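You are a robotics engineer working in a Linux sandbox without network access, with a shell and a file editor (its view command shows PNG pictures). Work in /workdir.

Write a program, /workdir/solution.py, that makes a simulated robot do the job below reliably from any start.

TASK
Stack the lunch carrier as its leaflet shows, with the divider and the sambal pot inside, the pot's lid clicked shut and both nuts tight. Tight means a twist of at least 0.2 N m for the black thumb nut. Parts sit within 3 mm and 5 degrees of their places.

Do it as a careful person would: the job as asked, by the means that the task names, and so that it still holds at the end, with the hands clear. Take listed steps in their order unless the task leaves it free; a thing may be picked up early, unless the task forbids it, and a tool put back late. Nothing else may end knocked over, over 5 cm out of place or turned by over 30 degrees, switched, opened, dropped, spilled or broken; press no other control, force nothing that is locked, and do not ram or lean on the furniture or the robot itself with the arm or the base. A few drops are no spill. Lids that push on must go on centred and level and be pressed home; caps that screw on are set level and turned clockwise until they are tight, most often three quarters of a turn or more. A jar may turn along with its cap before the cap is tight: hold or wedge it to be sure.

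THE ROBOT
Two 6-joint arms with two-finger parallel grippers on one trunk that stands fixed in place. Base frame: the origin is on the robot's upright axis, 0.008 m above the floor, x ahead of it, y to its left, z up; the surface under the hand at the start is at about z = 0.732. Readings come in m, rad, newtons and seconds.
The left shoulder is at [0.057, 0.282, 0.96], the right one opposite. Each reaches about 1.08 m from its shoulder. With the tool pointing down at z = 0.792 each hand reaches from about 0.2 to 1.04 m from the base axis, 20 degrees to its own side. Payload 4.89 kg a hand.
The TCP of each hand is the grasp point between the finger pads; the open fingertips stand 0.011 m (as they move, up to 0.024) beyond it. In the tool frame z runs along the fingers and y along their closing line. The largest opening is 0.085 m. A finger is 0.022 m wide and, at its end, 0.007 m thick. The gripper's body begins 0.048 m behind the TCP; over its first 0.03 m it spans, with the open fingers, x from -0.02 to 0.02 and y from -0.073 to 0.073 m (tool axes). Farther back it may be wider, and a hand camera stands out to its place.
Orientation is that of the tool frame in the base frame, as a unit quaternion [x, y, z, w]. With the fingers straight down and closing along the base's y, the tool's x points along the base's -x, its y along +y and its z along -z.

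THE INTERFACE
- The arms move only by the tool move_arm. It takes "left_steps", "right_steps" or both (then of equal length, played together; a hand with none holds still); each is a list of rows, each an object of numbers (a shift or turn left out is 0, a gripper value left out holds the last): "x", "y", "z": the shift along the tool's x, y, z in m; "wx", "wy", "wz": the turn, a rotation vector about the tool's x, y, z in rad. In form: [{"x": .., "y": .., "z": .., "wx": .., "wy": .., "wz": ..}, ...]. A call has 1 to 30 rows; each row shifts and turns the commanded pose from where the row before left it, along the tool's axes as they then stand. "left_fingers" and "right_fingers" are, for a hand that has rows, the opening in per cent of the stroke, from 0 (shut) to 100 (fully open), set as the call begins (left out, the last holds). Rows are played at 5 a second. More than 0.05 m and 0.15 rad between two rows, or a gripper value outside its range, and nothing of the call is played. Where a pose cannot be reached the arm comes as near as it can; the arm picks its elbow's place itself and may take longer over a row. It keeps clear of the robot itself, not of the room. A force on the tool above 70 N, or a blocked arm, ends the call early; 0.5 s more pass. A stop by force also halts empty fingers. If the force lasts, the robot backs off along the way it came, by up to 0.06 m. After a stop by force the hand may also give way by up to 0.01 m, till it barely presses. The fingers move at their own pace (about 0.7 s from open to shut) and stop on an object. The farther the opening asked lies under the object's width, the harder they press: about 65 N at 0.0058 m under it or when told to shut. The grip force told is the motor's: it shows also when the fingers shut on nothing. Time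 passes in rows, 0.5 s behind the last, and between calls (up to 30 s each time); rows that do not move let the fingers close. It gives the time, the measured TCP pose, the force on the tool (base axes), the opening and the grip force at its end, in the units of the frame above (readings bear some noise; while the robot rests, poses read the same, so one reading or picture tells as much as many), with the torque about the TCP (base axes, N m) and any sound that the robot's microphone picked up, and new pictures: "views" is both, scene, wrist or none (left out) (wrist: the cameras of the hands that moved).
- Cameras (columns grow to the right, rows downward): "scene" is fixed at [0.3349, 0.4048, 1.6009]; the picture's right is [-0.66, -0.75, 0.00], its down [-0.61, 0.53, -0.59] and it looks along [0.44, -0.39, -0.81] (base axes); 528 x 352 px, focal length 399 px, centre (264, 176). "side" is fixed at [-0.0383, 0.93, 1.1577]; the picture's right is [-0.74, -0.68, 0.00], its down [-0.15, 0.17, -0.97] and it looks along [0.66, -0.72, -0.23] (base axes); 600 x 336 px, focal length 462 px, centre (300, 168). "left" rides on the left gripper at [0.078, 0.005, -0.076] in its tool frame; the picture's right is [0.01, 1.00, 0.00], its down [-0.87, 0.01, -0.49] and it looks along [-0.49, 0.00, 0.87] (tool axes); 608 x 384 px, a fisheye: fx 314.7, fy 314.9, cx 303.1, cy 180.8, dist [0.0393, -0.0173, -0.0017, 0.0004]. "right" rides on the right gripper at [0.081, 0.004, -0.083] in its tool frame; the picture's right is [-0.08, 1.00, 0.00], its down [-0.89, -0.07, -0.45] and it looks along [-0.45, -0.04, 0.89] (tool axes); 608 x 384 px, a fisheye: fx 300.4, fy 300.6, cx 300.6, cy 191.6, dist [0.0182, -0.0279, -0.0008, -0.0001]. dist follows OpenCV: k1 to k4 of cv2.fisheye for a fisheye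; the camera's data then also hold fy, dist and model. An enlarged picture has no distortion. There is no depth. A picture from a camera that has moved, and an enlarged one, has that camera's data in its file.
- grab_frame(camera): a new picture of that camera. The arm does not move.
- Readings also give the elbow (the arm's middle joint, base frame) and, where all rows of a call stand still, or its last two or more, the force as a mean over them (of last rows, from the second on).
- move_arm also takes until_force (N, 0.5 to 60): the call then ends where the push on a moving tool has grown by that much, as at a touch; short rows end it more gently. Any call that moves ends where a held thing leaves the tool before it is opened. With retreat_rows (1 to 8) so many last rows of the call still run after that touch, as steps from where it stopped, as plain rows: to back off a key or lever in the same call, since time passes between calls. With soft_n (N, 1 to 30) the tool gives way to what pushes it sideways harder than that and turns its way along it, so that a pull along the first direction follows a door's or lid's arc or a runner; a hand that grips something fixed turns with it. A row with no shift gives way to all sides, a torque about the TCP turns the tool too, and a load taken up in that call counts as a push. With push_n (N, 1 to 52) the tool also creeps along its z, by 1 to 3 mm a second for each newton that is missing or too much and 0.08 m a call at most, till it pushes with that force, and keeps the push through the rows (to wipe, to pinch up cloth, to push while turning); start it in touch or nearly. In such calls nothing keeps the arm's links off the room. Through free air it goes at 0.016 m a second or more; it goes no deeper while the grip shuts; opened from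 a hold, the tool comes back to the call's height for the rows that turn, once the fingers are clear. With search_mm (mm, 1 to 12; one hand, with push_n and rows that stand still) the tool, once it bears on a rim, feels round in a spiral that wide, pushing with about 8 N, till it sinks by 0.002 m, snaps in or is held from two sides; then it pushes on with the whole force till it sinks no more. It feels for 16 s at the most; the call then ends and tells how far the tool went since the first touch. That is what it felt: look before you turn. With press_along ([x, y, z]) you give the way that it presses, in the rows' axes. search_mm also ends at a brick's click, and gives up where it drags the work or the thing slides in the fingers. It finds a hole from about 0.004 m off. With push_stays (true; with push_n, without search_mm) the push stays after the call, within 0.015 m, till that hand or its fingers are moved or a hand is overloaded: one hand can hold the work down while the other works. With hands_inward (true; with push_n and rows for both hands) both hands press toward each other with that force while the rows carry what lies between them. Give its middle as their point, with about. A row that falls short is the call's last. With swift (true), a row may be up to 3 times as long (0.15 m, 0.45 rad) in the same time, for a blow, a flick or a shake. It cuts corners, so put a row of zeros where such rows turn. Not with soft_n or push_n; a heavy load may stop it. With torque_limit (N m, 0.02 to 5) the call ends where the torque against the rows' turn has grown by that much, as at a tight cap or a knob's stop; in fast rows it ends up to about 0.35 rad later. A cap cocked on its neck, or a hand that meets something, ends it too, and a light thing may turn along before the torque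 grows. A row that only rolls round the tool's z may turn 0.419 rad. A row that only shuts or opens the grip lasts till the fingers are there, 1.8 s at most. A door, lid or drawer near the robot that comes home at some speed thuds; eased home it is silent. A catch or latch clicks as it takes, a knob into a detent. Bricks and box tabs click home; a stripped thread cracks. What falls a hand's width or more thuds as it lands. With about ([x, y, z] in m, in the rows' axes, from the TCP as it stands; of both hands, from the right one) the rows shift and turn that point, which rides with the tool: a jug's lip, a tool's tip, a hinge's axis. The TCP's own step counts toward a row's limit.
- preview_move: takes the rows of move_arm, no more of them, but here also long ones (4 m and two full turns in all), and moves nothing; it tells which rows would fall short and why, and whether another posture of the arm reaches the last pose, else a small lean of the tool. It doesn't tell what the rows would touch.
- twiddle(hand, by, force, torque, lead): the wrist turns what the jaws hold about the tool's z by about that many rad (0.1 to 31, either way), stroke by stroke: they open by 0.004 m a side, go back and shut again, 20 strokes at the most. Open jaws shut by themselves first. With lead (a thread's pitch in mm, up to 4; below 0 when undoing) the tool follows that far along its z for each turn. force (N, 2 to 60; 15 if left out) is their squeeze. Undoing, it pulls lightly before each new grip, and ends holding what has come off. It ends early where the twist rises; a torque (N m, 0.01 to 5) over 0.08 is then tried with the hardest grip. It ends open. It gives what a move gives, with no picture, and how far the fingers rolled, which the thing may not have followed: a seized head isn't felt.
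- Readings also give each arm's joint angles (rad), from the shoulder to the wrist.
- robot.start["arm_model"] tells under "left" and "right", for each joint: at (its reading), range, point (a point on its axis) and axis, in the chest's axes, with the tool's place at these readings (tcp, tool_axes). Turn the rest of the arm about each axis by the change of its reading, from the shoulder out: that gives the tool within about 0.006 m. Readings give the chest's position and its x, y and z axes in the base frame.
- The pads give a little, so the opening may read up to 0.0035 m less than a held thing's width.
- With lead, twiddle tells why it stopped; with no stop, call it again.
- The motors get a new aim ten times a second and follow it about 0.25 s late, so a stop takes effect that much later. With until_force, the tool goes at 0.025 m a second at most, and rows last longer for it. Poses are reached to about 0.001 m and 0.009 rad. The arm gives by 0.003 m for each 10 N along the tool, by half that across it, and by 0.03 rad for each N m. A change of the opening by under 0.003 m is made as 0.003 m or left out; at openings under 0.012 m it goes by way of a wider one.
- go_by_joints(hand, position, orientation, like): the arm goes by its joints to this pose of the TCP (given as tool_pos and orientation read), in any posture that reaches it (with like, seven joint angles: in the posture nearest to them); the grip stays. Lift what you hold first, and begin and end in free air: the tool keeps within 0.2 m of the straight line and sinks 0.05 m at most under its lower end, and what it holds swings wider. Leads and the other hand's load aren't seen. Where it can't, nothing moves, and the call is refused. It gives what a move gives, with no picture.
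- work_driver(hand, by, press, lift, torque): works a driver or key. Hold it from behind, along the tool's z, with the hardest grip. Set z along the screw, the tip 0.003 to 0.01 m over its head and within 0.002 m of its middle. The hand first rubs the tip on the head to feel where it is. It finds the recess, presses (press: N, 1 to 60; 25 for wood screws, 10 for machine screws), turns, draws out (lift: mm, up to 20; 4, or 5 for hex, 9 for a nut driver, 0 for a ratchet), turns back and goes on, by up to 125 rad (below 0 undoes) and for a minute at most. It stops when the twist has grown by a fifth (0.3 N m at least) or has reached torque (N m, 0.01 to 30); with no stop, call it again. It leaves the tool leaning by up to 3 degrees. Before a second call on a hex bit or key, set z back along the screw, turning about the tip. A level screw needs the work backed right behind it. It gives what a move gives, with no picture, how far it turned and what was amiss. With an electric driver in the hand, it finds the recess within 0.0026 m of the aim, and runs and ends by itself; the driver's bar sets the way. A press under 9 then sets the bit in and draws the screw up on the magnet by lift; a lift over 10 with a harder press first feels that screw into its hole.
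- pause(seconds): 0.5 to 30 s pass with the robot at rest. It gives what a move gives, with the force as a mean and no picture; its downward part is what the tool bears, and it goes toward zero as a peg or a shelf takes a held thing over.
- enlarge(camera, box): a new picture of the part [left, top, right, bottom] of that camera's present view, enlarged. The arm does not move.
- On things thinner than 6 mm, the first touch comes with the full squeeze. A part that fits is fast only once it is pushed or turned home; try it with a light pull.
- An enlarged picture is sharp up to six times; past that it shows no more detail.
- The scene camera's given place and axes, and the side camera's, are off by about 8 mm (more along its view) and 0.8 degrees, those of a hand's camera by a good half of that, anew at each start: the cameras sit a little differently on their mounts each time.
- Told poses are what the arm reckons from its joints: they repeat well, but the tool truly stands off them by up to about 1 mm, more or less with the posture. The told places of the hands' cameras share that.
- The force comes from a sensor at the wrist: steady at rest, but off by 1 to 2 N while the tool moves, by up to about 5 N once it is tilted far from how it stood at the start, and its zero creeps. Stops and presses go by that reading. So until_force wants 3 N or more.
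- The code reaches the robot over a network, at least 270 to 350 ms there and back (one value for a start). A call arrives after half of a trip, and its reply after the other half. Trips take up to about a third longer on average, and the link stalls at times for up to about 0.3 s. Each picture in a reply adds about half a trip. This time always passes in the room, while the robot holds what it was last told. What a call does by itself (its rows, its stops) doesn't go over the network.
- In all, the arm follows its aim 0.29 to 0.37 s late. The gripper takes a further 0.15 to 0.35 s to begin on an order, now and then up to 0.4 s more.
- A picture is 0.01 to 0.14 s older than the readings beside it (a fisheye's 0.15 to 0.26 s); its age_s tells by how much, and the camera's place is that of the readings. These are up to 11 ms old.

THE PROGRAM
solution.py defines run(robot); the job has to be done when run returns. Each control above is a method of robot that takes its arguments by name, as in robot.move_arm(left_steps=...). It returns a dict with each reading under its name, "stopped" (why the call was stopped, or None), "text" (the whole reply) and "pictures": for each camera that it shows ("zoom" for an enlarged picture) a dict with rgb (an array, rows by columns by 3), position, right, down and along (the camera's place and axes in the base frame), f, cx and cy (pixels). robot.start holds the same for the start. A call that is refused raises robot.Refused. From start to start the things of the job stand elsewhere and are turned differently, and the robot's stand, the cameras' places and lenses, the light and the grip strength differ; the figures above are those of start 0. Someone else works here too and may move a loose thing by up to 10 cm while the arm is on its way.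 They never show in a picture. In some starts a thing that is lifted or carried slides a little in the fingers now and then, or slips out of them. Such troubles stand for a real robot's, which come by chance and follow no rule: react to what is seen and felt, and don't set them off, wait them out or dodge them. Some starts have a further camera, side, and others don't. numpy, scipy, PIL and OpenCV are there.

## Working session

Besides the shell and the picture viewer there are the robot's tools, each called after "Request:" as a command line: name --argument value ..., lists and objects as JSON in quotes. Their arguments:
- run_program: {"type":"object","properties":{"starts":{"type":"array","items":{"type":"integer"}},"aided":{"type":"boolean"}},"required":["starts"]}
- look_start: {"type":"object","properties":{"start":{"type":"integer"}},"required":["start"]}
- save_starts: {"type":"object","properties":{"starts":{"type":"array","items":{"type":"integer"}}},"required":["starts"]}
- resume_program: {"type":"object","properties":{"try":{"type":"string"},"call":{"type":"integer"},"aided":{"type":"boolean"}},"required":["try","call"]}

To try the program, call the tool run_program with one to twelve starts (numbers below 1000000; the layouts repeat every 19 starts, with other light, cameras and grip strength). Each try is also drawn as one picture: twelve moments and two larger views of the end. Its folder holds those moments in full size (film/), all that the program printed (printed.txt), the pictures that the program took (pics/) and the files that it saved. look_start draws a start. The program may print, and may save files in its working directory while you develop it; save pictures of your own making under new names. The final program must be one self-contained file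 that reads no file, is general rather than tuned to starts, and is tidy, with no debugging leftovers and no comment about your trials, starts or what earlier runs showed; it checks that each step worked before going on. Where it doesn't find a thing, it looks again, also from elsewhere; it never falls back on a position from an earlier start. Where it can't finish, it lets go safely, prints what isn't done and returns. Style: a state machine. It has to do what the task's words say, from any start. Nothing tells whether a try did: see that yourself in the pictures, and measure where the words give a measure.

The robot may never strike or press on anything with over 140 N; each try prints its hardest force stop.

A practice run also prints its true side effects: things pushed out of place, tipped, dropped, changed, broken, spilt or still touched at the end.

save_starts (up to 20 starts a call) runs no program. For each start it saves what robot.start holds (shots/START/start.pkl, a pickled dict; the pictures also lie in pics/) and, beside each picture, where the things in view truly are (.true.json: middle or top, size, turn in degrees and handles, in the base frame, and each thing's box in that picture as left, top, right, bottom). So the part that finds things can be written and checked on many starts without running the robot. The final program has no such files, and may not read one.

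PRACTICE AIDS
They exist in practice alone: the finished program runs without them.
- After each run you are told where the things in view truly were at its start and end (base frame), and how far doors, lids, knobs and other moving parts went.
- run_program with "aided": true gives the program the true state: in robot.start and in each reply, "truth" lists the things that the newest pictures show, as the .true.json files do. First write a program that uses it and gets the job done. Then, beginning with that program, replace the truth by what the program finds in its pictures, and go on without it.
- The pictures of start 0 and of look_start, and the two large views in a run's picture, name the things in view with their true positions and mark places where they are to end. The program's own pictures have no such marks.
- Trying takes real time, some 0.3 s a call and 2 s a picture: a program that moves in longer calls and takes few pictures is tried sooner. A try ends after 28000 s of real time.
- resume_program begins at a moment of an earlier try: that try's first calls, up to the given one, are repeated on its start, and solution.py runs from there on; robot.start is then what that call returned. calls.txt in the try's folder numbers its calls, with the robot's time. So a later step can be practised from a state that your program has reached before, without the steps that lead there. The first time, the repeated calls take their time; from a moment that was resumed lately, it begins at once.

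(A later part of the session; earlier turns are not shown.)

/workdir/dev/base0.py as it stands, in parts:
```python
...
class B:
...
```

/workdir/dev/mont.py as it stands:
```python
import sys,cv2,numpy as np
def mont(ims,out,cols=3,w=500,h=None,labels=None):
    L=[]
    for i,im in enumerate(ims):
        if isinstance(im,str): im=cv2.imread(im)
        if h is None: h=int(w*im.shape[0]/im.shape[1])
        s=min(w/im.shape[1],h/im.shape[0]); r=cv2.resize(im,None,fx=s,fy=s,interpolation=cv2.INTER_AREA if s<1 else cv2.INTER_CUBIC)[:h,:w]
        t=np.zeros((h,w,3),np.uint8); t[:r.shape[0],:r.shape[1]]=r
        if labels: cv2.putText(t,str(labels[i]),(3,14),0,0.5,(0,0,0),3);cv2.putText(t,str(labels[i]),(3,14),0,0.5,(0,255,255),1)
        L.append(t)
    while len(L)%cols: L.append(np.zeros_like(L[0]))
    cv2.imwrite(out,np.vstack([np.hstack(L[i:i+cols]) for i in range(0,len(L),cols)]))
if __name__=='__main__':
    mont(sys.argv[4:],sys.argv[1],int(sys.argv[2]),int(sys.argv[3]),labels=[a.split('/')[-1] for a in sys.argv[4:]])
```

```bash
mkdir -p /workdir/src && cd /workdir
cat > src/10_geom.py <<'E'
import cv2
import numpy as np
from scipy.optimize import least_squares
from scipy.spatial.transform import Rotation

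MM = 0.001
X, Y, Z = np.eye(3)


# ---------------------------------------------------------------- geometry

def unit(v):
    v = np.asarray(v, float)
    return v / np.maximum(np.linalg.norm(v, axis=-1, keepdims=True), 1e-12)


def wrap(angle, period=2 * np.pi):
    return (angle + period / 2) % period - period / 2


def frame(position=(0, 0, 0), rotation=np.eye(3)):
    """A pose as a 4 x 4 matrix."""
    pose = np.eye(4)
    pose[:3, :3] = rotation
    pose[:3, 3] = position
    return pose


def turn(rotvec):
    return frame(rotation=Rotation.from_rotvec(rotvec).as_matrix())


def twist(six):
    """The pose for a shift (first three) and a rotation vector (last three)."""
    return frame(six[:3]) @ turn(six[3:6])


def inverse(pose):
    return frame(-pose[:3, :3].T @ pose[:3, 3], pose[:3, :3].T)


def apply(pose, points):
    return np.asarray(points, float) @ pose[:3, :3].T + pose[:3, 3]


def shifted(pose, by):
    return frame(by) @ pose


def at_height(pose, z):
    return shifted(pose, (z - pose[2, 3]) * Z)


def rotvec_of(pose):
    return Rotation.from_matrix(pose[:3, :3]).as_rotvec()


def yaw_of(pose):
    return np.arctan2(pose[1, 0], pose[0, 0])


def tilt_of(pose):
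    return np.arccos(np.clip(pose[2, 2], -1, 1))


def upright(position, yaw=0.0):
    return frame(position) @ turn(yaw * Z)


def gap(a, b):
    """Distance and angle between two poses."""
    return np.linalg.norm(a[:3, 3] - b[:3, 3]), np.linalg.norm(rotvec_of(inverse(a) @ b))


def hand_pose(position, yaw=0.0, lean=0.0):
    """Fingers down; at yaw 0 the camera is on the robot's side, and a lean tips the fingers away from it."""
    return upright(position, yaw) @ turn((np.pi - lean) * Y)


def hand_yaw(pose):
    return np.arctan2(-pose[0, 1], pose[1, 1])


class View:
    """A picture with its camera. `mount` is the measured error of the camera's told place."""

    def __init__(self, picture, mount=np.eye(4)):
        self.rgb = np.ascontiguousarray(picture["rgb"])
        axes = np.column_stack([picture["right"], picture["down"], picture["along"]])
        self.told = frame(picture["position"], Rotation.from_matrix(axes).as_matrix())
        self.pose = self.told @ mount
        self.focal = np.array([picture["f"], picture.get("fy", picture["f"])])
        self.centre = np.array([picture["cx"], picture["cy"]]) - 0.5
        self.dist = picture["dist"] if picture.get("model") == "fisheye" else None
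        self.size = np.array(self.rgb.shape[1::-1])
        self.free = np.ones(self.rgb.shape[:2], np.uint8)
        self._lab = None

    @property
    def eye(self):
        return self.pose[:3, 3]

    @property
    def lab(self):
        if self._lab is None:
            smooth = cv2.GaussianBlur(self.rgb.astype(np.float32) / 255, (0, 0), 0.7)
            self._lab = cv2.cvtColor(smooth, cv2.COLOR_RGB2Lab)
        return self._lab

    def _bend(self, angle):
        return 1 + sum(k * angle ** (2 * i + 2) for i, k in enumerate(self.dist))

    def project(self, points, pose=None):
        local = apply(inverse(self.pose if pose is None else pose), points)
        if self.dist is None:
            return self.centre + self.focal * local[..., :2] / np.maximum(local[..., 2:], 1e-3)
        radius = np.maximum(np.linalg.norm(local[..., :2], axis=-1, keepdims=True), 1e-9)
        angle = np.minimum(np.arctan2(radius, local[..., 2:]), 1.45)
        return self.centre + self.focal * local[..., :2] / radius * angle * self._bend(angle)

    def local_rays(self, pixels):
        flat = (np.asarray(pixels, float) - self.centre) / self.focal
        radius = np.maximum(np.linalg.norm(flat, axis=-1, keepdims=True), 1e-9)
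        angle = np.arctan(radius)
        if self.dist is not None:
            for _ in range(8):
                angle = np.minimum(radius / self._bend(angle), 1.45)
        return np.concatenate([flat / radius * np.sin(angle), np.cos(angle)], axis=-1)

    def rays(self, pixels):
        return self.local_rays(pixels) @ self.pose[:3, :3].T

    def on_level(self, pixels, z):
        rays = self.rays(pixels)
        return self.eye + rays * (z - self.eye[2]) / rays[..., 2:]

    def shows(self, pixels, margin=3):
        inside = np.all((pixels >= margin) & (pixels <= self.size - 1 - margin), axis=-1)
        whole = np.clip(np.rint(pixels), 0, self.size - 1).astype(int)
        return inside & (self.free[whole[..., 1], whole[..., 0]] > 0)

    def sample(self, pixels, image=None):
        """Colours (Lab, unless another image is given) at an array of pixels."""
        image = self.lab if image is None else image
        grid = np.asarray(pixels, np.float32).reshape(-1, pixels.shape[-2], 2)
        values = cv2.remap(image, grid, None, cv2.INTER_LINEAR, borderMode=cv2.BORDER_REPLICATE)
        return values.reshape(pixels.shape[:-1] + image.shape[2:])

    def hide(self, corners):
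        """Marks as unusable what lies behind the convex body with these corners."""
        pixels = np.clip(self.project(corners), -20000, 20000).astype(np.int32)
        cv2.fillConvexPoly(self.free, cv2.convexHull(pixels), 0)

E
cat > dev/hand0.py <<'E'
import pickle, json
class Hand:
    def __init__(s,robot,name):
        s.robot=robot;s.name=name;s.read(robot.start);s.aim=s.pose.copy()
        s.lens=View(robot.start['pictures'][name]); s.camera=inverse(s.pose)@s.lens.told
    def read(s,o):
        s.o=o;s.pose=frame(o[s.name+'_tool_pos'],Rotation.from_quat(o[s.name+'_orientation']).as_matrix())
    def move(s,T,step=.045,still=2,fingers=None,**kw):
        rv=rotvec_of(inverse(s.aim)@T); d=T[:3,3]-s.aim[:3,3]
        n=max(1,int(np.ceil(np.linalg.norm(d)/step)),int(np.ceil(np.linalg.norm(rv)/.14)))
        rows=[];R=s.aim[:3,:3]
        for i in range(n):
            rows.append(dict(zip(('x','y','z','wx','wy','wz'),map(float,[*(R.T@d/n),*(rv/n)])))); R=R@turn(rv/n)[:3,:3]
        rows+=[{}]*still
        if fingers is not None: kw[s.name+'_fingers']=fingers
        s.aim=T.copy()
        for i in range(0,len(rows),30):
            o=s.robot.move_arm(**{s.name+'_steps':rows[i:i+30]},**kw); s.read(o)
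            if o['stopped']: print('stopped',o['stopped']); s.aim=s.pose.copy(); break
        if gap(s.aim,s.pose)[0]>.003: print('short',gap(s.aim,s.pose),o['text'][:300]); s.aim=s.pose.copy()
        return o
    def zoom(s,pts):
        px=s.lens.project(pts,s.pose@s.camera)
        lo=np.clip(px.min(0),0,s.lens.size-20);hi=np.clip(px.max(0),20,s.lens.size)
        return s.robot.enlarge(camera=s.name,box=[int(v) for v in (*lo,*hi)])['pictures']['zoom']
    def raw(s): return s.robot.grab_frame(camera=s.name)['pictures'][s.name]
    def viewing(s,P,yaw,lean,dist,ahead,side=0):
        T=hand_pose((0,0,0),yaw,lean)
        return shifted(T,np.array(P)-apply(T,s.camera[:3,3]+dist*unit([-np.tan(ahead),np.tan(side),1])))
def ball(P,r,h=None):
    h=r if h is None else h
    return np.array(P)+np.array([[r*np.cos(a),r*np.sin(a),z] for a in np.arange(12)*np.pi/6 for z in (-h,h)])
E
python3 - <<'E'
import json,glob
T={}
for s in range(19):
    d={}
    for f in glob.glob(f'/workdir/shots/{s}/pics/*.true.json'):
        for t in json.load(open(f))['things']:
            d[(t['name'],tuple(t['centre']))]=t
    o={};n=0
    for t in d.values():
        k=t['name']
        if 'towel' in k: continue
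        if 'nut' in k: k='nut%d'%n;n+=1
        o[k]={a:t[a] for a in('centre','size','yaw','tilt','foot_top_z')}
    T[s]=o
json.dump(T,open('/workdir/dev/truth.json','w'))
open('/workdir/dev/truth0.py','w').write('TRUTH='+repr(T)+'''
def layout(robot):
    seen=[t['centre'] for t in robot.start['truth']]
    return max(TRUTH.values(),key=lambda L:sum(t['centre'] in seen for t in L.values()))
''')
E
cat src/10_geom.py dev/hand0.py dev/truth0.py > solution.py; cat >> solution.py <<'E'
def run(robot):
    T=layout(robot); L=Hand(robot,'left');R=Hand(robot,'right'); D=[]
    def rec(tag,h,p): D.append(dict(tag=tag,hand=h.name,tool=h.pose.copy(),pic=p))
    g=np.array(T['green tin']['centre']); z0=T['green tin']['foot_top_z'][0]
    R.move(hand_pose((.5,-.35,1.05)))
    for h,sg in ((L,1),(R,-1)):
        for p in ((.5,.3*sg,1.05),(.72,.28*sg,1.05),(.68,.08*sg,1.05),(.5,.05*sg,1.05)):
            h.move(hand_pose(p)); rec('survey',h,h.raw())
        c=np.array([g[0],g[1],z0+.05])
        for yaw,lean,dist,ah in ((0,.45,.33,.4),(-1.0*sg,.3,.33,.4),(-1.6*sg,0,.33,.35),(0,-.15,.32,.3),(1.0*sg,.3,.33,.4),(1.6*sg,0,.33,.35)):
            h.move(h.viewing(c,yaw,lean,dist,ah)); rec('cal',h,h.zoom(np.vstack([ball(c,.15,0),ball(c+.14*Z,.08,0)]))); rec('calraw',h,h.raw())
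        h.move(hand_pose((g[0],g[1],1.05)))
        if sg==1:
            h.move(hand_pose((g[0]+.02,g[1]+.03,1.05),0,.4)); rec('leaf',h,robot.enlarge(camera='left',box=[130,30,480,330])['pictures']['zoom'])
        for n in (('yellow tin','red tin') if sg==1 else ('sambal pot','nut0','nut1','orange lid','carrying handle','green lid','blue divider')):
            P=np.array(T[n]['centre']); r=max(T[n]['size'][:2])/2+.02
            for k,side in enumerate((-.25,.25)):
                V=h.viewing(P,0,0,.24,.3 if P[0]<.88 else .5,side)
                if np.linalg.norm(V[:2,3]-g[:2])<.24 or n=='sambal pot': V=h.viewing(P,0,0,.35,.3,side)
                top=max(V[2,3],h.aim[2,3])
                h.move(at_height(h.aim,top),still=0) if top>h.aim[2,3]+.01 else None
                h.move(at_height(V,top),still=0) if top>V[2,3]+.01 else None
                h.move(V); rec(n,h,h.zoom(ball(P,r,T[n]['size'][2]/2)))
        h.move(at_height(h.aim,1.05),still=0); h.move(hand_pose((.5,.4*sg,1.05)),still=0)
    pickle.dump((T,D),open('data.pkl','wb'))
E
```

```text
(no output)
```

Request:
run_program --starts '[0,5]' --aided true

```text
start 0: the program ran to its end; ended at 158 s after 109 calls; force stops 0; side effects: none; picture: runs/004_start0/film.png
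truly, at the start (base frame, m): green tin middle [0.782, 0.053, 0.82], turned -163.0 degrees; blue divider middle [0.999, -0.291, 0.762], turned 117.0 degrees; yellow tin middle [0.63, 0.248, 0.77], turned -141.0 degrees; sambal pot middle [0.684, -0.034, 0.747], turned -163.0 degrees; red tin middle [0.842, 0.27, 0.77], turned -117.0 degrees; green lid middle [0.959, -0.171, 0.754], turned -59.0 degrees; carrying handle middle [0.862, -0.191, 0.768], turned 123.0 degrees; orange lid middle [0.812, -0.226, 0.747], turned 141.0 degrees; black thumb nut middle [0.86, -0.267, 0.749], turned -28.0 degrees; black thumb nut middle [0.73, -0.378, 0.739], turned 11.0 degrees; tin board middle [0.777, 0.281, 0.737], turned -93.0 degrees; lid board middle [0.916, -0.217, 0.743], turned -69.0 degrees; checked tea towel middle [0.735, 0.608, 0.754], its own corners [[0.698, 0.675, 0.733], [0.813, 0.686, 0.733], [0.746, 0.548, 0.733], [0.605, 0.562, 0.733]], 21% lying open
truly, at the end (base frame, m): green tin middle [0.782, 0.053, 0.82], turned -163.0 degrees; blue divider middle [0.999, -0.291, 0.762], turned 117.0 degrees; yellow tin middle [0.63, 0.248, 0.77], turned -141.0 degrees; sambal pot middle [0.684, -0.034, 0.747], turned -163.0 degrees; red tin middle [0.842, 0.27, 0.77], turned -117.0 degrees; green lid middle [0.959, -0.171, 0.754], turned -59.0 degrees; carrying handle middle [0.862, -0.191, 0.768], turned 123.0 degrees; orange lid middle [0.812, -0.226, 0.747], turned 141.0 degrees; black thumb nut middle [0.86, -0.267, 0.749], turned -28.0 degrees; black thumb nut middle [0.73, -0.378, 0.739], turned 11.0 degrees; checked tea towel middle [0.735, 0.608, 0.754], its own corners [[0.698, 0.675, 0.733], [0.813, 0.686, 0.733], [0.746, 0.548, 0.733], [0.605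, 0.562, 0.733]], 21% lying open; tin board middle [0.777, 0.281, 0.737], turned -93.0 degrees
]
left_orientation: [0.0, 1.0, 0.0, 0.0]
left_force: [0.3, 0.4, -0.1]
left_wrist_torque: [-0.04, 0.04, -0.01]
left_opening: 0.0853
left_grasp_force: 0.0
left_joint angles: [-0.262, -0.145, 0.0, 1.941, 1.796, 1.571, -0.26]
left_elbow: [0.0029, 0.397, 1
short (np.float64(0.03640774251835597), np.float64(0.2709400852459296)) time: 99.5
left_tool_pos: [0.5011, 0.399, 1.0509]
left_orientation: [0.0, 1.0, 0.0, 0.0]
left_force: [0.5, 0.1, 0.0]
left_wrist_torque: [-0.01, 0.07, 0.01]
left_opening: 0.0853
left_grasp_force: 0.1
left_joint angles: [-0.262, -0.145, 0.0, 1.941, 1.796, 1.571, -0.26]
left_elbow: [0.0029, 0.397, 1.38
short (np.float64(0.009283318372220238), np.float64(0.13480969344852015)) time: 103.6
left_tool_pos: [0.5012, 0.3992, 1.0508]
left_orientation: [0.0, 1.0, -0.001, 0.0]
left_force: [0.4, 0.3, 0.0]
left_wrist_torque: [-0.03, 0.04, 0.01]
left_opening: 0.0853
left_grasp_force: 0.1
left_joint angles: [-0.262, -0.145, 0.0, 1.941, 1.796, 1.571, -0.26]
left_elbow: [0.0029, 0.397,
short (np.float64(0.08836583410032105), np.float64(0.004898969687642558)) time: 143.8
left_tool_pos: [0.5007, 0.3987, 1.051]
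left_orientation: [0.0, 1.0, 0.0, 0.0]
left_force: [0.1, 0.3, -0.7]
left_wrist_torque: [-0.05, 0.0, -0.01]
left_opening: 0.0853
left_grasp_force: 0.0
left_joint angles: [-0.26, -0.145, 0.0, 1.941, 1.796, 1.571, -0.26]
left_elbow: [0.0019, 0.397, 1.3
short (np.float64(0.0397363185405088), np.float64(0.009999916667916546)) time: 145.5
left_tool_pos: [0.5005, 0.3987, 1.0507]
left_orientation: [0.0, 1.0, 0.0, 0.0]
left_force: [0.5, 0.3, -0.2]
left_wrist_torque: [-0.05, 0.06, -0.01]
left_opening: 0.0853
left_grasp_force: 0.0
left_joint angles: [-0.262, -0.145, 0.0, 1.941, 1.796, 1.571, -0.26]
left_elbow: [0.0019, 0.397, 
short (np.float64(0.015688806187611475), np.float64(0.006324534238612065)) time: 149.3
left_tool_pos: [0.5008, 0.3988, 1.0504]
left_orientation: [0.0, 1.0, 0.0, 0.0]
left_force: [0.7, 0.0, -0.2]
left_wrist_torque: [0.0, 0.11, -0.01]
left_opening: 0.0853
left_grasp_force: 0.0
left_joint angles: [-0.262, -0.145, 0.0, 1.943, 1.796, 1.571, -0.26]
left_elbow: [0.002, 0.397, 1.3
short (np.float64(0.15490861552951996), np.float64(0.008246164523181403)) time: 154.4
left_tool_pos: [0.5008, 0.3986, 1.0505]
left_orientation: [0.0, 1.0, 0.0, 0.0]
left_force: [0.5, 0.4, -0.1]
left_wrist_torque: [-0.08, 0.07, 0.0]
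left_opening: 0.0853
left_grasp_force: 0.0
left_joint angles: [-0.26, -0.145, 0.0, 1.941, 1.796, 1.571, -0.26]
left_elbow: [0.003, 0.3971, 1.3

start 5: the program ran to its end; ended at 150 s after 108 calls; force stops 0; side effects: none; picture: runs/004_start5/film.png
truly, at the start (base frame, m): green tin middle [0.742, 0.056, 0.828], turned 87.0 degrees; blue divider middle [0.873, -0.358, 0.764], turned 98.0 degrees; yellow tin middle [0.606, 0.253, 0.772], turned 45.0 degrees; sambal pot middle [0.628, -0.102, 0.752], turned 95.0 degrees; red tin middle [0.824, 0.31, 0.772], turned -15.0 degrees; green lid middle [0.839, -0.164, 0.755], turned 145.0 degrees; carrying handle middle [0.716, -0.218, 0.771], turned 105.0 degrees; orange lid middle [0.671, -0.236, 0.747], turned 2.0 degrees; black thumb nut middle [0.6, -0.341, 0.738], turned -86.0 degrees; black thumb nut middle [0.735, -0.339, 0.749], turned -174.0 degrees; lid board middle [0.778, -0.24, 0.743], turned -77.0 degrees; tin board middle [0.739, 0.282, 0.736], turned -84.0 degrees
truly, at the end (base frame, m): green tin middle [0.742, 0.056, 0.828], turned 87.0 degrees; blue divider middle [0.873, -0.358, 0.764], turned 98.0 degrees; yellow tin middle [0.606, 0.253, 0.772], turned 45.0 degrees; sambal pot middle [0.628, -0.102, 0.752], turned 95.0 degrees; red tin middle [0.824, 0.31, 0.772], turned -15.0 degrees; green lid middle [0.839, -0.164, 0.755], turned 145.0 degrees; carrying handle middle [0.716, -0.218, 0.771], turned 105.0 degrees; orange lid middle [0.671, -0.236, 0.747], turned 2.0 degrees; black thumb nut middle [0.6, -0.341, 0.738], turned -86.0 degrees; black thumb nut middle [0.735, -0.339, 0.749], turned -174.0 degrees; tin board middle [0.739, 0.282, 0.736], turned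 -84.0 degrees; checked tea towel middle [0.732, 0.587, 0.753], its own corners [[0.703, 0.658, 0.731], [0.819, 0.654, 0.731], [0.735, 0.526, 0.731], [0.596, 0.558, 0.731]], 21% lying open; lid board middle [0.778, -0.24, 0.743], turned -77.0 degrees
short (np.float64(0.003737077596466709), np.float64(0.06874340410308237)) time: 87.8
left_tool_pos: [0.5009, 0.4001, 1.0508]
left_orientation: [0.001, 1.0, -0.001, -0.001]
left_force: [0.1, -0.2, 0.1]
left_wrist_torque: [0.01, 0.01, 0.02]
left_opening: 0.0853
left_grasp_force: 0.0
left_joint angles: [-0.264, -0.145, 0.0, 1.941, 1.794, 1.571, -0.265]
left_elbow: [0.0032, 0
```

```bash
cd /workdir; du -sh runs/*; df -h . | tail -1; ls -l --time-style=full-iso runs/00[45]*/{data.pkl,solution.py}
```

```text
35M	runs/002_start0
9.1M	runs/003_start0
77M	runs/004_start0
71M	runs/004_start5
/dev/vda        252G  1.6G   80G   2% /
-rw-r--r-- 1 agent agent 48418287 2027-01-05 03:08:53.813678012 +0000 runs/004_start0/data.pkl
-rw-r--r-- 1 agent agent    40373 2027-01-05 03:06:14.966477563 +0000 runs/004_start0/solution.py
-rw-r--r-- 1 agent agent 48418287 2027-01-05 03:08:56.213678113 +0000 runs/004_start5/data.pkl
-rw-r--r-- 1 agent agent    40373 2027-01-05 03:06:23.073763322 +0000 runs/004_start5/solution.py
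```

```bash
cd /workdir; cat > /tmp/a.py <<'E'
import sys; sys.path.insert(0,'dev')
from mont import *
import pickle
T,D=pickle.load(open('runs/004_start5/data.pkl','rb'))
D=[d for d in D if d['tag']!='calraw' and not(d['hand']=='left' and d['tag']=='cal')]
mont([d['pic']['rgb'][...,::-1] for d in D],'/tmp/m1.png',7,260,240,labels=[d['tag'] for d in D])
E
python3 /tmp/a.py
```

```text
(no output)
```

View /tmp/m1.png

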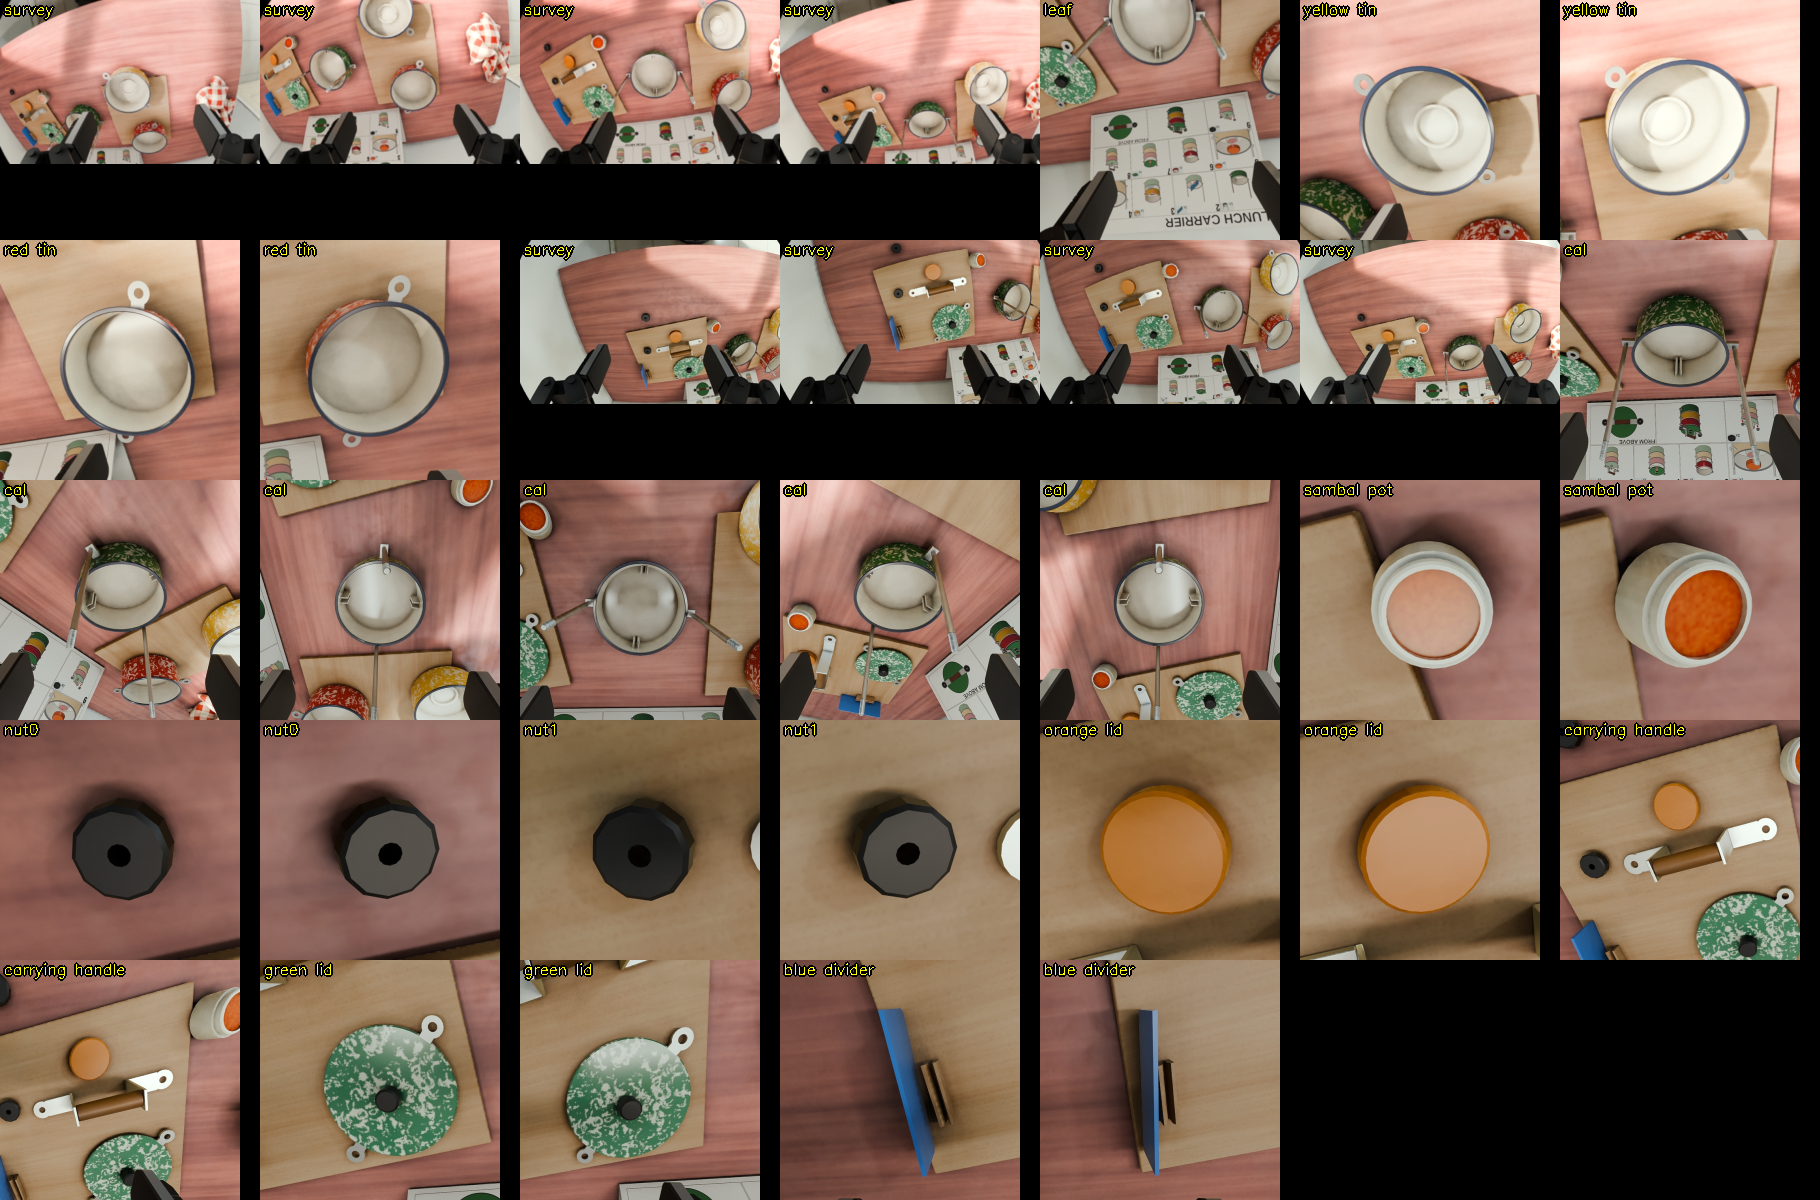

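```bash
cd /workdir; cat > src/25_calib.py <<'E'

# ---------------------------------------------------------------- camera calibration

class Level:
    """A regular grid on a horizontal plane; a view sampled on it looks as if taken from straight above."""

    def __init__(self, low, high, z, step):
        self.low, self.z, self.step = np.asarray(low, float)[:2], z, step
        xs, ys = np.meshgrid(np.arange(low[0], high[0], step), np.arange(low[1], high[1], step))
        self.points = np.dstack([xs, ys, np.full_like(xs, z)])

    def place(self, cells):
        cells = np.asarray(cells, float)
        return np.concatenate([self.low + cells * self.step, np.full(cells.shape[:-1] + (1,), self.z)], axis=-1)

    def picture(self, view, image=None):
        pixels = view.project(self.points)
        return view.sample(pixels, image), view.shows(pixels)


def cross_rays(eye_a, rays_a, eye_b, rays_b):
    """Where pairs of rays come closest, and the angle by which they miss each other."""
    normal = np.cross(rays_a, rays_b)
    square = np.maximum(np.sum(normal ** 2, axis=-1), 1e-9)
    base = eye_b - eye_a
    along_a = np.sum(np.cross(base, rays_b) * normal, axis=-1) / square
    along_b = np.sum(np.cross(base, rays_a) * normal, axis=-1) / square
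    lever = np.sum(np.cross(base, rays_a) ** 2 + np.cross(base, rays_b) ** 2, axis=-1)
    miss = np.sum(base * normal, axis=-1) / np.sqrt(lever + 1e-12)
    return (eye_a + rays_a * along_a[..., None] + eye_b + rays_b * along_b[..., None]) / 2, miss


def match_spots(views, level):
    """Spots seen in two views each: the views' indices and the rays in camera axes."""
    sift = cv2.SIFT_create(2500, contrastThreshold=0.012, enable_precise_upscale=True)
    found = []
    for view in views:
        grey, valid = level.picture(view, cv2.cvtColor(view.rgb, cv2.COLOR_RGB2GRAY))
        spots = sift.detect(grey, cv2.erode(valid.astype(np.uint8), np.ones((9, 9))))
        spots = [cv2.KeyPoint(*at, size, 0) for at, size in {(s.pt, s.size) for s in spots if s.size < 14}]
        spots, marks = sift.compute(grey, spots)
        places = level.place(np.reshape([s.pt for s in spots], (-1, 2)))
        found.append((view.local_rays(view.project(places)), marks))
    rows = [np.zeros((0, 8))]
    for a, (rays_a, marks_a) in enumerate(found):
        for b, (rays_b, marks_b) in enumerate(found[:a]):
            if min(len(rays_a), len(rays_b)) < 2:
                continue
            pairs = cv2.BFMatcher().knnMatch(marks_a, marks_b, k=2)
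            rows += [[a, b, *rays_a[best.queryIdx], *rays_b[best.trainIdx]]
                     for best, second in pairs if best.distance < 0.72 * second.distance]
    rows = np.vstack(rows)
    return rows[:, 0].astype(int), rows[:, 1].astype(int), rows[:, 2:5], rows[:, 5:8]


def triangulate(poses, matches):
    a, b, rays_a, rays_b = matches
    return cross_rays(poses[a, :3, 3], np.einsum("nij,nj->ni", poses[a, :3, :3], rays_a),
                      poses[b, :3, 3], np.einsum("nij,nj->ni", poses[b, :3, :3], rays_b))


def calibrate(views, level):
    """The error of a hand camera's told place, from views of one scene; also the spots that agree with it."""
    told = np.array([view.told for view in views])
    matches = match_spots(views, level)
    expected = np.array([4 * MM] * 3 + [0.008] * 3)
    error = np.zeros(6)
    for tolerance in (0.02, 0.01, 0.005, 0.002, 0.001, 0.0006, 0.0006):
        miss = triangulate(told @ twist(error), matches)[1]
        weight = 1 / (1 + (miss / (2 * tolerance)) ** 2) / 0.001
        error = least_squares(lambda e: np.r_[weight * triangulate(told @ twist(e), matches)[1], e / expected],
                              error, x_scale=expected).x
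    spots, miss = triangulate(told @ twist(error), matches)
    return twist(error), spots[np.abs(miss) < 0.001]

E
cat > dev/lib.py <<'E'
import sys,glob,pickle,json,time
sys.path.insert(0,'/workdir/dev')
from mont import mont
for _f in sorted(glob.glob('/workdir/src/*.py')): exec(compile(open(_f).read(),_f,'exec'))
np.set_printoptions(precision=2,suppress=True,linewidth=200)
def six(T): return np.r_[T[:3,3],rotvec_of(T)]*1e3
E
cat > /tmp/a.py <<'E'
exec(open('/workdir/dev/lib.py').read())
for s in (0,5):
    T,D=pickle.load(open(f'runs/004_start{s}/data.pkl','rb'))
    g=np.array(T['green tin']['centre'])
    for h in('left','right'):
        for tag,st in ((('cal',),.0007),(('calraw',),.001),(('calraw','survey'),.001)):
            V=[View(d['pic']) for d in D if d['hand']==h and d['tag'] in tag]
            t=time.time();lv=Level(g-.35,g+.35,.75,st)
            M,sp=calibrate(V,lv);t=time.time()-t
            m=triangulate(np.array([v.told for v in V])@M,match_spots(V,lv))[1]
            print(s,h,tag,six(M),len(sp),len(m),np.median(abs(m))*1e3,round(t,1))
E
python3 /tmp/a.py
```

```text
0 left ('cal',) [0.72 1.38 2.11 3.23 7.96 3.9 ] 631 1223 0.89888131284862 1.9
0 left ('calraw',) [0.78 0.86 2.16 1.62 9.28 1.11] 410 1090 1.9382418754367 1.0
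0 left ('calraw', 'survey') [0.66 1.11 1.71 2.17 9.05 3.37] 1214 3333 2.051626234738295 1.9
0 right ('cal',) [ 3.    1.99 -4.01 -3.    0.72  4.4 ] 987 1799 0.7432189754524215 2.1
0 right ('calraw',) [ 3.02  0.87  1.28 -3.81  1.67  3.43] 895 1770 0.9810682710722483 1.2
0 right ('calraw', 'survey') [ 3.12  1.7  -3.03 -3.42  1.5   2.86] 2590 5166 0.9931037514718131 2.5
5 left ('cal',) [-0.81  5.15 12.21 -0.05 -3.34 -0.86] 1042 1450 0.34913795655154406 1.7
5 left ('calraw',) [ 0.06  4.27 15.48 -1.65 -4.63  0.53] 809 1369 0.7131897551611082 0.9
5 left ('calraw', 'survey') [-0.49  5.28  7.75 -2.22 -2.97 -5.45] 1855 3579 0.9335086480370036 1.6
5 right ('cal',) [  1.91   0.67   0.81   1.78 -11.56   7.05] 1576 2231 0.29561278978821476 1.8
5 right ('calraw',) [  2.28   0.21   6.55   2.08 -11.75   6.85] 1251 2138 0.7468190528521961 1.0
5 right ('calraw', 'survey') [ 1.94  1.23  6.25  3.71 -9.35  1.77] 4576 7265 0.6576950031562228 2.2
```

```bash
cd /workdir; cat > /tmp/a.py <<'E'
exec(open('/workdir/dev/lib.py').read())
def adj(r,e):
    rad=np.linalg.norm(r[:,:2],axis=1,keepdims=True);th=np.arctan2(rad,r[:,2:])
    th=np.arctan(np.tan(th)*(1+e[0])) if len(e)==1 else th*(1+e[0]+e[1]*th**2)
    return np.hstack([r[:,:2]/rad*np.sin(th),np.cos(th)])
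for s in (0,5):
    T,D=pickle.load(open(f'runs/004_start{s}/data.pkl','rb'))
    g=np.array(T['green tin']['centre'])
    lv=Level(g-.35,g+.35,.75,.0007)
    for h in('left','right'):
        A=[View(d['pic']) for d in D if d['hand']==h and d['tag']=='cal'];B=[View(d['pic']) for d in D if d['hand']==h and d['tag']=='calraw']
        ms=[match_spots([a,b],lv) for a,b in zip(A,B)]
        rb=np.vstack([m[2] for m in ms]);ra=np.vstack([m[3] for m in ms])
        r=least_squares(lambda e:(apply(turn(e[:3]),adj(rb,e[3:]))-ra).ravel()*1e3,np.zeros(5),loss='cauchy',f_scale=1.5)
        print(s,h,'raw->zoom',r.x*1e3,len(ra),np.median(abs(r.fun)), np.abs([six(inverse(a.told)@b.told) for a,b in zip(A,B)]).max(0))
        for tag in (('cal',),('calraw','survey')):
            V=[View(d['pic']) for d in D if d['hand']==h and d['tag'] in tag]
            M,sp=calibrate(V,lv);a,b,ra,rb=match_spots(V,lv);told=np.array([v.told for v in V])
            for n in (1,2):
                f=lambda e:triangulate(told@twist(e),(a,b,adj(ra,e[6:]),adj(rb,e[6:])))[1]*1e3
                r=least_squares(f,np.r_[six(M)/1e3,np.zeros(n)],loss='cauchy',f_scale=1 if len(tag)>1 else .6)
                print('   ',tag,r.x*1e3,np.sqrt(np.diag(np.linalg.inv(r.jac.T@r.jac)))*500,(abs(r.fun)<1).sum(),round(np.median(abs(r.fun)),2))
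E
python3 /tmp/a.py
```

```text
0 left raw->zoom [-0.88  0.76 -0.25 -0.39  0.98] 782 0.8772448145389355 [0.1  0.09 0.09 0.11 0.14 0.15]
    ('cal',) [ 0.67  0.85  3.82  3.04  8.08  3.85 -0.59] [0.18 0.65 2.28 0.58 0.6  0.6  1.36] 630 0.9
    ('cal',) [  0.63   1.64  -5.21   4.15   8.25   3.01 -12.92 -14.11] [0.19 0.68 3.   0.64 0.61 0.65 2.85 3.08] 625 0.91
    ('calraw', 'survey') [ 0.86  0.85  0.57  1.48  8.46  3.63 -3.32] [0.07 0.11 0.24 0.18 0.16 0.12 0.57] 1086 1.89
    ('calraw', 'survey') [ 0.79  0.82  0.78  1.36  8.6   3.67 -3.1   2.4 ] [0.08 0.11 0.24 0.2  0.17 0.12 0.55 0.44] 1084 1.89
0 right raw->zoom [-0.89  0.67 -0.43 -0.59 -0.92] 903 1.017300859128184 [0.1  0.08 0.07 0.13 0.21 0.48]
    ('cal',) [ 3.13  3.14 -4.22 -1.55  0.38  4.65  6.06] [0.28 0.54 2.34 0.63 0.84 0.82 2.11] 994 0.72
    ('cal',) [  2.43   4.81 -19.94   0.49   2.3    2.73 -11.46 -27.83] [0.34 0.58 3.52 0.75 0.96 0.97 3.82 4.33] 979 0.74
    ('calraw', 'survey') [ 3.02  1.47 -4.44 -4.33  1.78  2.85 -3.94] [0.06 0.09 0.16 0.16 0.12 0.08 0.42] 2431 0.93
    ('calraw', 'survey') [ 2.69  1.54 -5.14 -4.16  2.46  2.89 -4.7   1.26] [0.07 0.09 0.18 0.16 0.15 0.08 0.42 0.25] 2435 0.93
5 left raw->zoom [-0.64  0.69 -0.22 -0.96  4.84] 734 0.7008677315596956 [0.11 0.1  0.11 0.12 0.17 0.19]
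    ('cal',) [-0.65  3.36 21.83 -1.05 -2.54 -1.85 -0.1 ] [0.14 0.36 2.28 0.6  0.43 0.59 1.59] 1044 0.34
    ('cal',) [ -1.06   3.55  15.57  -1.28  -1.4   -2.98  -8.94 -10.89] [0.17 0.38 2.63 0.61 0.48 0.63 2.27 2.38] 1046 0.33
    ('calraw', 'survey') [-0.46  5.27  7.08 -2.36 -3.07 -5.25 -1.57] [0.05 0.1  0.21 0.19 0.12 0.12 0.52] 1676 0.86
    ('calraw', 'survey') [-0.72  5.07  7.71 -2.99 -2.5  -5.2  -1.66  3.63] [0.06 0.1  0.21 0.2  0.13 0.12 0.5  0.43] 1691 0.86
5 right raw->zoom [-0.87  0.66 -0.39 -0.57  1.15] 1137 0.7121141845448653 [0.1  0.14 0.14 0.23 0.22 0.16]
    ('cal',) [  2.16   0.48   5.71   3.09 -12.25   8.38   4.2 ] [0.12 0.35 1.86 0.43 0.33 0.47 1.05] 1575 0.28
    ('cal',) [  2.17   0.65   4.27   3.21 -12.25   8.31   2.77  -4.14] [0.13 0.4  2.47 0.45 0.34 0.48 1.97 1.98] 1575 0.28
    ('calraw', 'survey') [ 1.81  0.57  5.12  2.3  -9.18  1.66 -3.69] [0.04 0.06 0.1  0.12 0.09 0.04 0.27] 4429 0.66
    ('calraw', 'survey') [ 1.67  0.55  4.39  2.27 -8.89  1.69 -4.66  0.76] [0.04 0.06 0.12 0.12 0.09 0.04 0.28 0.19] 4443 0.66
```

```bash
cd /workdir; cat > /tmp/a.py <<'E'
exec(open('/workdir/dev/lib.py').read())
def load(f):
    p=json.load(open(f+'.json'));p['rgb']=cv2.imread(f+'.png')[...,::-1];return View(p)
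d='runs/002_start0/pics/'
for a,b in (('002_left','003'),('006_left','007'),('014_left','015'),('019_left','020'),('024_right','025'),('031_right','032'),('035_right','036'),('038_right','039'),('043_right','044')):
    A=load(d+a);B=load(d+b+'_zoom')
    g=np.dstack(np.meshgrid(np.arange(608.),np.arange(608.)))
    w=A.sample(A.project(B.local_rays(g),np.eye(4)))[...,0]; k=B.focal[0]/300
    f=lambda x,s:cv2.GaussianBlur(x,(0,0),s*k)-cv2.GaussianBlur(x,(0,0),5*k)
    cc,M=cv2.findTransformECC(f(B.lab[...,0],1.6),f(w,1),np.eye(2,3,dtype=np.float32),cv2.MOTION_AFFINE)
    print(round(k,2),round(cc,2),'shift in raw px',(M@[304,304,1]-304)/k,'zoom px',(M@[304,304,1]-304),(M[:,:2]-np.eye(2)).ravel()*1e3)
E
python3 /tmp/a.py
```

```text
1.25 0.91 shift in raw px [-0.39  0.05] zoom px [-0.49  0.06] [ 0.    0.4  -0.61  0.  ]
2.47 0.97 shift in raw px [-0.19  0.17] zoom px [-0.48  0.41] [ 0.02  0.32 -0.52 -2.14]
2.42 0.93 shift in raw px [-0.27 -0.33] zoom px [-0.66 -0.79] [ 0.51 -1.76 -1.95  0.62]
2.71 0.93 shift in raw px [-0.28 -0.03] zoom px [-0.76 -0.07] [-0.53 -0.   -4.69  0.37]
2.54 0.97 shift in raw px [-0.11 -0.01] zoom px [-0.27 -0.03] [ 1.25  0.02 -1.03 -0.79]
2.33 0.93 shift in raw px [-0.32 -0.23] zoom px [-0.75 -0.55] [2.64 0.83 0.62 1.54]
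5.53 0.84 shift in raw px [0.18 0.73] zoom px [1.01 4.07] [ 0.25 16.41  2.04 20.02]
7.56 0.91 shift in raw px [-0.41  0.01] zoom px [-3.08  0.11] [-12.92  -7.87 -11.59 -35.42]
7.56 0.94 shift in raw px [-0.21  0.17] zoom px [-1.61  1.32] [-11.05  20.61  14.58  -1.14]
```

```bash
cd /workdir; python3 - <<'E'
s=open('src/10_geom.py').read()
s=s.replace('''        self.centre = np.array([picture["cx"], picture["cy"]]) - 0.5
        self.dist = picture["dist"] if picture.get("model") == "fisheye" else None
''','''        self.dist = picture["dist"] if picture.get("model") == "fisheye" else None
        self.centre = np.array([picture["cx"], picture["cy"]]) - (0.0 if self.dist is None else 0.5)
''')
open('src/10_geom.py','w').write(s)
E
cat > /tmp/a.py <<'E'
exec(open('/workdir/dev/lib.py').read())
def adj(r,e):
    rad=np.linalg.norm(r[:,:2],axis=1,keepdims=True);th=np.arctan2(rad,r[:,2:])
    th=np.arctan(np.tan(th)*(1+e))
    return np.hstack([r[:,:2]/rad*np.sin(th),np.cos(th)])
for s in (0,5):
    T,D=pickle.load(open(f'runs/004_start{s}/data.pkl','rb'))
    g=np.array(T['green tin']['centre'])
    lv=Level(g-.35,g+.35,.75,.0007)
    for h in('left','right'):
            V=[View(d['pic']) for d in D if d['hand']==h and d['tag'] in ('cal','survey')]
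            M,sp=calibrate(V,lv);a,b,ra,rb=match_spots(V,lv);told=np.array([v.told for v in V])
            print(s,h,six(M))
            tool=np.array([d['tool'] for d in D if d['hand']==h and d['tag'] in ('cal','survey')])
            n=len(V)
            def f(e):
                P=np.array([frame(tool[i,:3,3])@twist(e[7+6*i:13+6*i]/1e3)@frame(-tool[i,:3,3])@told[i] for i in range(n)])@twist(e[:6]/1e3)
                m=triangulate(P,(a,b,adj(ra,e[6]/1e3),adj(rb,e[6]/1e3)))[1]*1e3
                return np.r_[np.sign(m)*np.sqrt(np.log1p(m**2/.7)),e[7:]/np.tile([.4,.4,.4,1,1,1],n)]
            r=least_squares(f,np.r_[six(M),np.zeros(1+6*n)],max_nfev=15)
            print('   ',r.x[:7],np.sqrt(np.diag(np.linalg.inv(r.jac.T@r.jac)))[:7])
            if h=='right': print(np.round(r.x[7:].reshape(-1,6),1))
E
python3 /tmp/a.py
```

```text
0 left [0.54 1.61 1.24 2.83 9.42 3.62]
    [ 0.38  0.8  -1.56  0.02  9.6   3.8  -8.08] [0.3  0.59 0.91 0.85 0.8  0.95 1.67]
0 right [ 2.9   1.96 -2.57 -3.76  2.45  2.79]
    [  2.57   0.91 -16.69 -10.07   2.62   2.61 -26.68] [0.32 0.68 1.1  0.75 0.82 0.89 1.58]
[[-0.1  0.4 -0.  -0.   0.7  0.1]
 [ 0.3 -0.  -0.3 -0.9  0.2  0.7]
 [ 0.1 -0.3 -0.1  0.1  1.  -0.4]
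 [-0.3  0.   0.2 -0.   0.5 -0.6]
 [-0.1 -0.1  0.3 -0.3 -0.9 -1. ]
 [ 0.1  0.3 -0.3  0.8  0.3  0.3]
 [ 0.  -0.  -0.4 -0.5 -0.3  0.7]
 [ 0.  -0.2 -0.1  0.1 -0.3  0.1]
 [-0.3  0.3  0.5 -0.4 -1.5 -0.2]
 [ 0.3 -0.3  0.1 -0.1 -0.3  0.6]]
5 left [-1.42  6.38  6.59 -0.45 -0.83 -4.67]
    [-1.31  4.61  6.89 -3.95 -1.3  -5.33 -4.66] [0.32 0.55 1.09 0.91 0.8  1.16 2.  ]
5 right [ 1.45  0.14  7.18  2.07 -8.06  2.26]
    [ 1.43  0.18  4.31  1.71 -8.66  2.11 -5.9 ] [0.29 0.54 0.96 0.77 0.71 0.88 1.56]
[[ 0.  -0.1 -0.4 -0.9  0.1  0.4]
 [-0.1  0.   0.1 -0.7 -0.2 -0.1]
 [-0.1 -0.   0.2 -0.3  0.5  0.7]
 [ 0.   0.  -0.2 -0.2  0.3  0.2]
 [ 0.   0.  -0.2  0.3  0.1 -0.4]
 [-0.1  0.1 -0.   0.9  0.7  0.3]
 [ 0.1  0.1  0.2  0.1  0.1  0.2]
 [ 0.  -0.2 -0.2  0.3  0.2 -0.2]
 [ 0.1  0.1  0.2 -0.4 -0.4 -0.4]
 [ 0.1 -0.   0.2  0.  -0.4 -0.2]]
```

```bash
cd /workdir
cat >> dev/hand0.py <<'E'
def stretch(T,side):
    w=T[:3,3]-0.242*T[:3,2]-np.array([.06,.42*side,.96])
    r=np.hypot(w[0],w[1]); a=np.arctan2(w[1],w[0])+side*np.arcsin(.135/r)
    n=np.array([-np.sin(a),np.cos(a),0]); a5=unit(np.cross(T[:3,2],n))
    j=w-.1*a5; return np.linalg.norm(j-n*(j@n))
E
cat src/10_geom.py dev/hand0.py dev/truth0.py > solution.py; cat >> solution.py <<'E'
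def run(robot):
    T=layout(robot); L=Hand(robot,'left');R=Hand(robot,'right'); D=[]
    def rec(tag,h,p): D.append(dict(tag=tag,hand=h.name,tool=h.pose.copy(),pic=p,opening=h.o[h.name+'_opening']))
    g=np.array(T['green tin']['centre']); z0=T['green tin']['foot_top_z'][0]
    R.move(hand_pose((.5,-.35,1.05)))
    for h,sg in ((L,1),(R,-1)):
        for p in ((.56,.3*sg,1.05),(.78,.28*sg,1.05),(.7,.05*sg,1.05)):
            h.move(hand_pose(p)); rec('survey',h,h.raw())
            if p[0]<.6:
                rec('finger',h,h.zoom(apply(h.pose,[[0,-.058,-.01],[0,.058,-.01]])))
        c=np.array([g[0],g[1],z0+.05])
        for yaw in (-1.6,-.55,.55,1.6):
            h.move(hand_pose((g[0]-.02,g[1],z0+.26),yaw)); rec('spin',h,robot.enlarge(camera=h.name,box=[150,20,458,300])['pictures']['zoom'])
        for yaw,lean,dist,ah in ((.6,.4,.3,.4),(-.3,.5,.42,.4),(0,-.2,.32,.3)):
            h.move(h.viewing(c,yaw,lean,dist,ah)); rec('cal',h,h.zoom(np.vstack([ball(c,.15,0),ball(c+.14*Z,.08,0)])))
        for dy in (-.05,.05):
            h.move(hand_pose((g[0]-.03,g[1]+dy,z0+.24))); rec('green tin',h,h.zoom(np.vstack([ball(c,.085,0),ball(c+.135*Z,.08,0)])))
        if sg==1:
            h.move(hand_pose((g[0]+.08,g[1]+.03,1.03),0,.55)); rec('leaf',h,robot.enlarge(camera='left',box=[130,30,480,300])['pictures']['zoom'])
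        h.move(hand_pose((g[0]-.05,g[1],1.02)),still=0)
        for n in (('yellow tin','red tin') if sg==1 else ('sambal pot','nut0','nut1','orange lid','carrying handle','green lid','blue divider')):
            P=np.array(T[n]['centre']); r=max(T[n]['size'][:2])/2+.025
            for k,side in enumerate((-.27,.27)):
                V=h.viewing(P,0,0,.22,.35,side)
                while stretch(V,sg)>.79: V=shifted(V,(-.01,0,0))
                if min(np.linalg.norm(V[:2,3]-g[:2]),np.linalg.norm(V[:2,3]-(.08,0)-g[:2]))<.19: V=at_height(V,z0+.235)
                while stretch(V,sg)>.79: V=shifted(V,(-.01,0,0))
                top=max(V[2,3],h.aim[2,3])
                h.move(at_height(h.aim,top),still=0) if top>h.aim[2,3]+.015 else None
                h.move(at_height(V,top),still=0) if top>V[2,3]+.015 else None
                h.move(V); rec(n,h,h.zoom(ball(P,r,T[n]['size'][2]/2)))
        h.move(shifted(at_height(h.aim,1.05),(-.06,0,0)),still=0); h.move(hand_pose((.52,.36*sg,1.05)),still=0,fingers=30)
        h.move(h.aim); rec('finger2',h,h.zoom(apply(h.pose,[[0,-.04,-.01],[0,.04,-.01]])))
    pickle.dump((T,D),open('data.pkl','wb'))
E
sed -i "s/print('short',gap(s.aim,s.pose),o\['text'\]\[:300\])/print('short',round(gap(s.aim,s.pose)[0],3))/; s/if gap(s.aim,s.pose)\[0\]>.003/if gap(s.aim,s.pose)[0]>.005/" solution.py dev/hand0.py; cp solution.py dev/collect.py
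```

```text
(no output)
```

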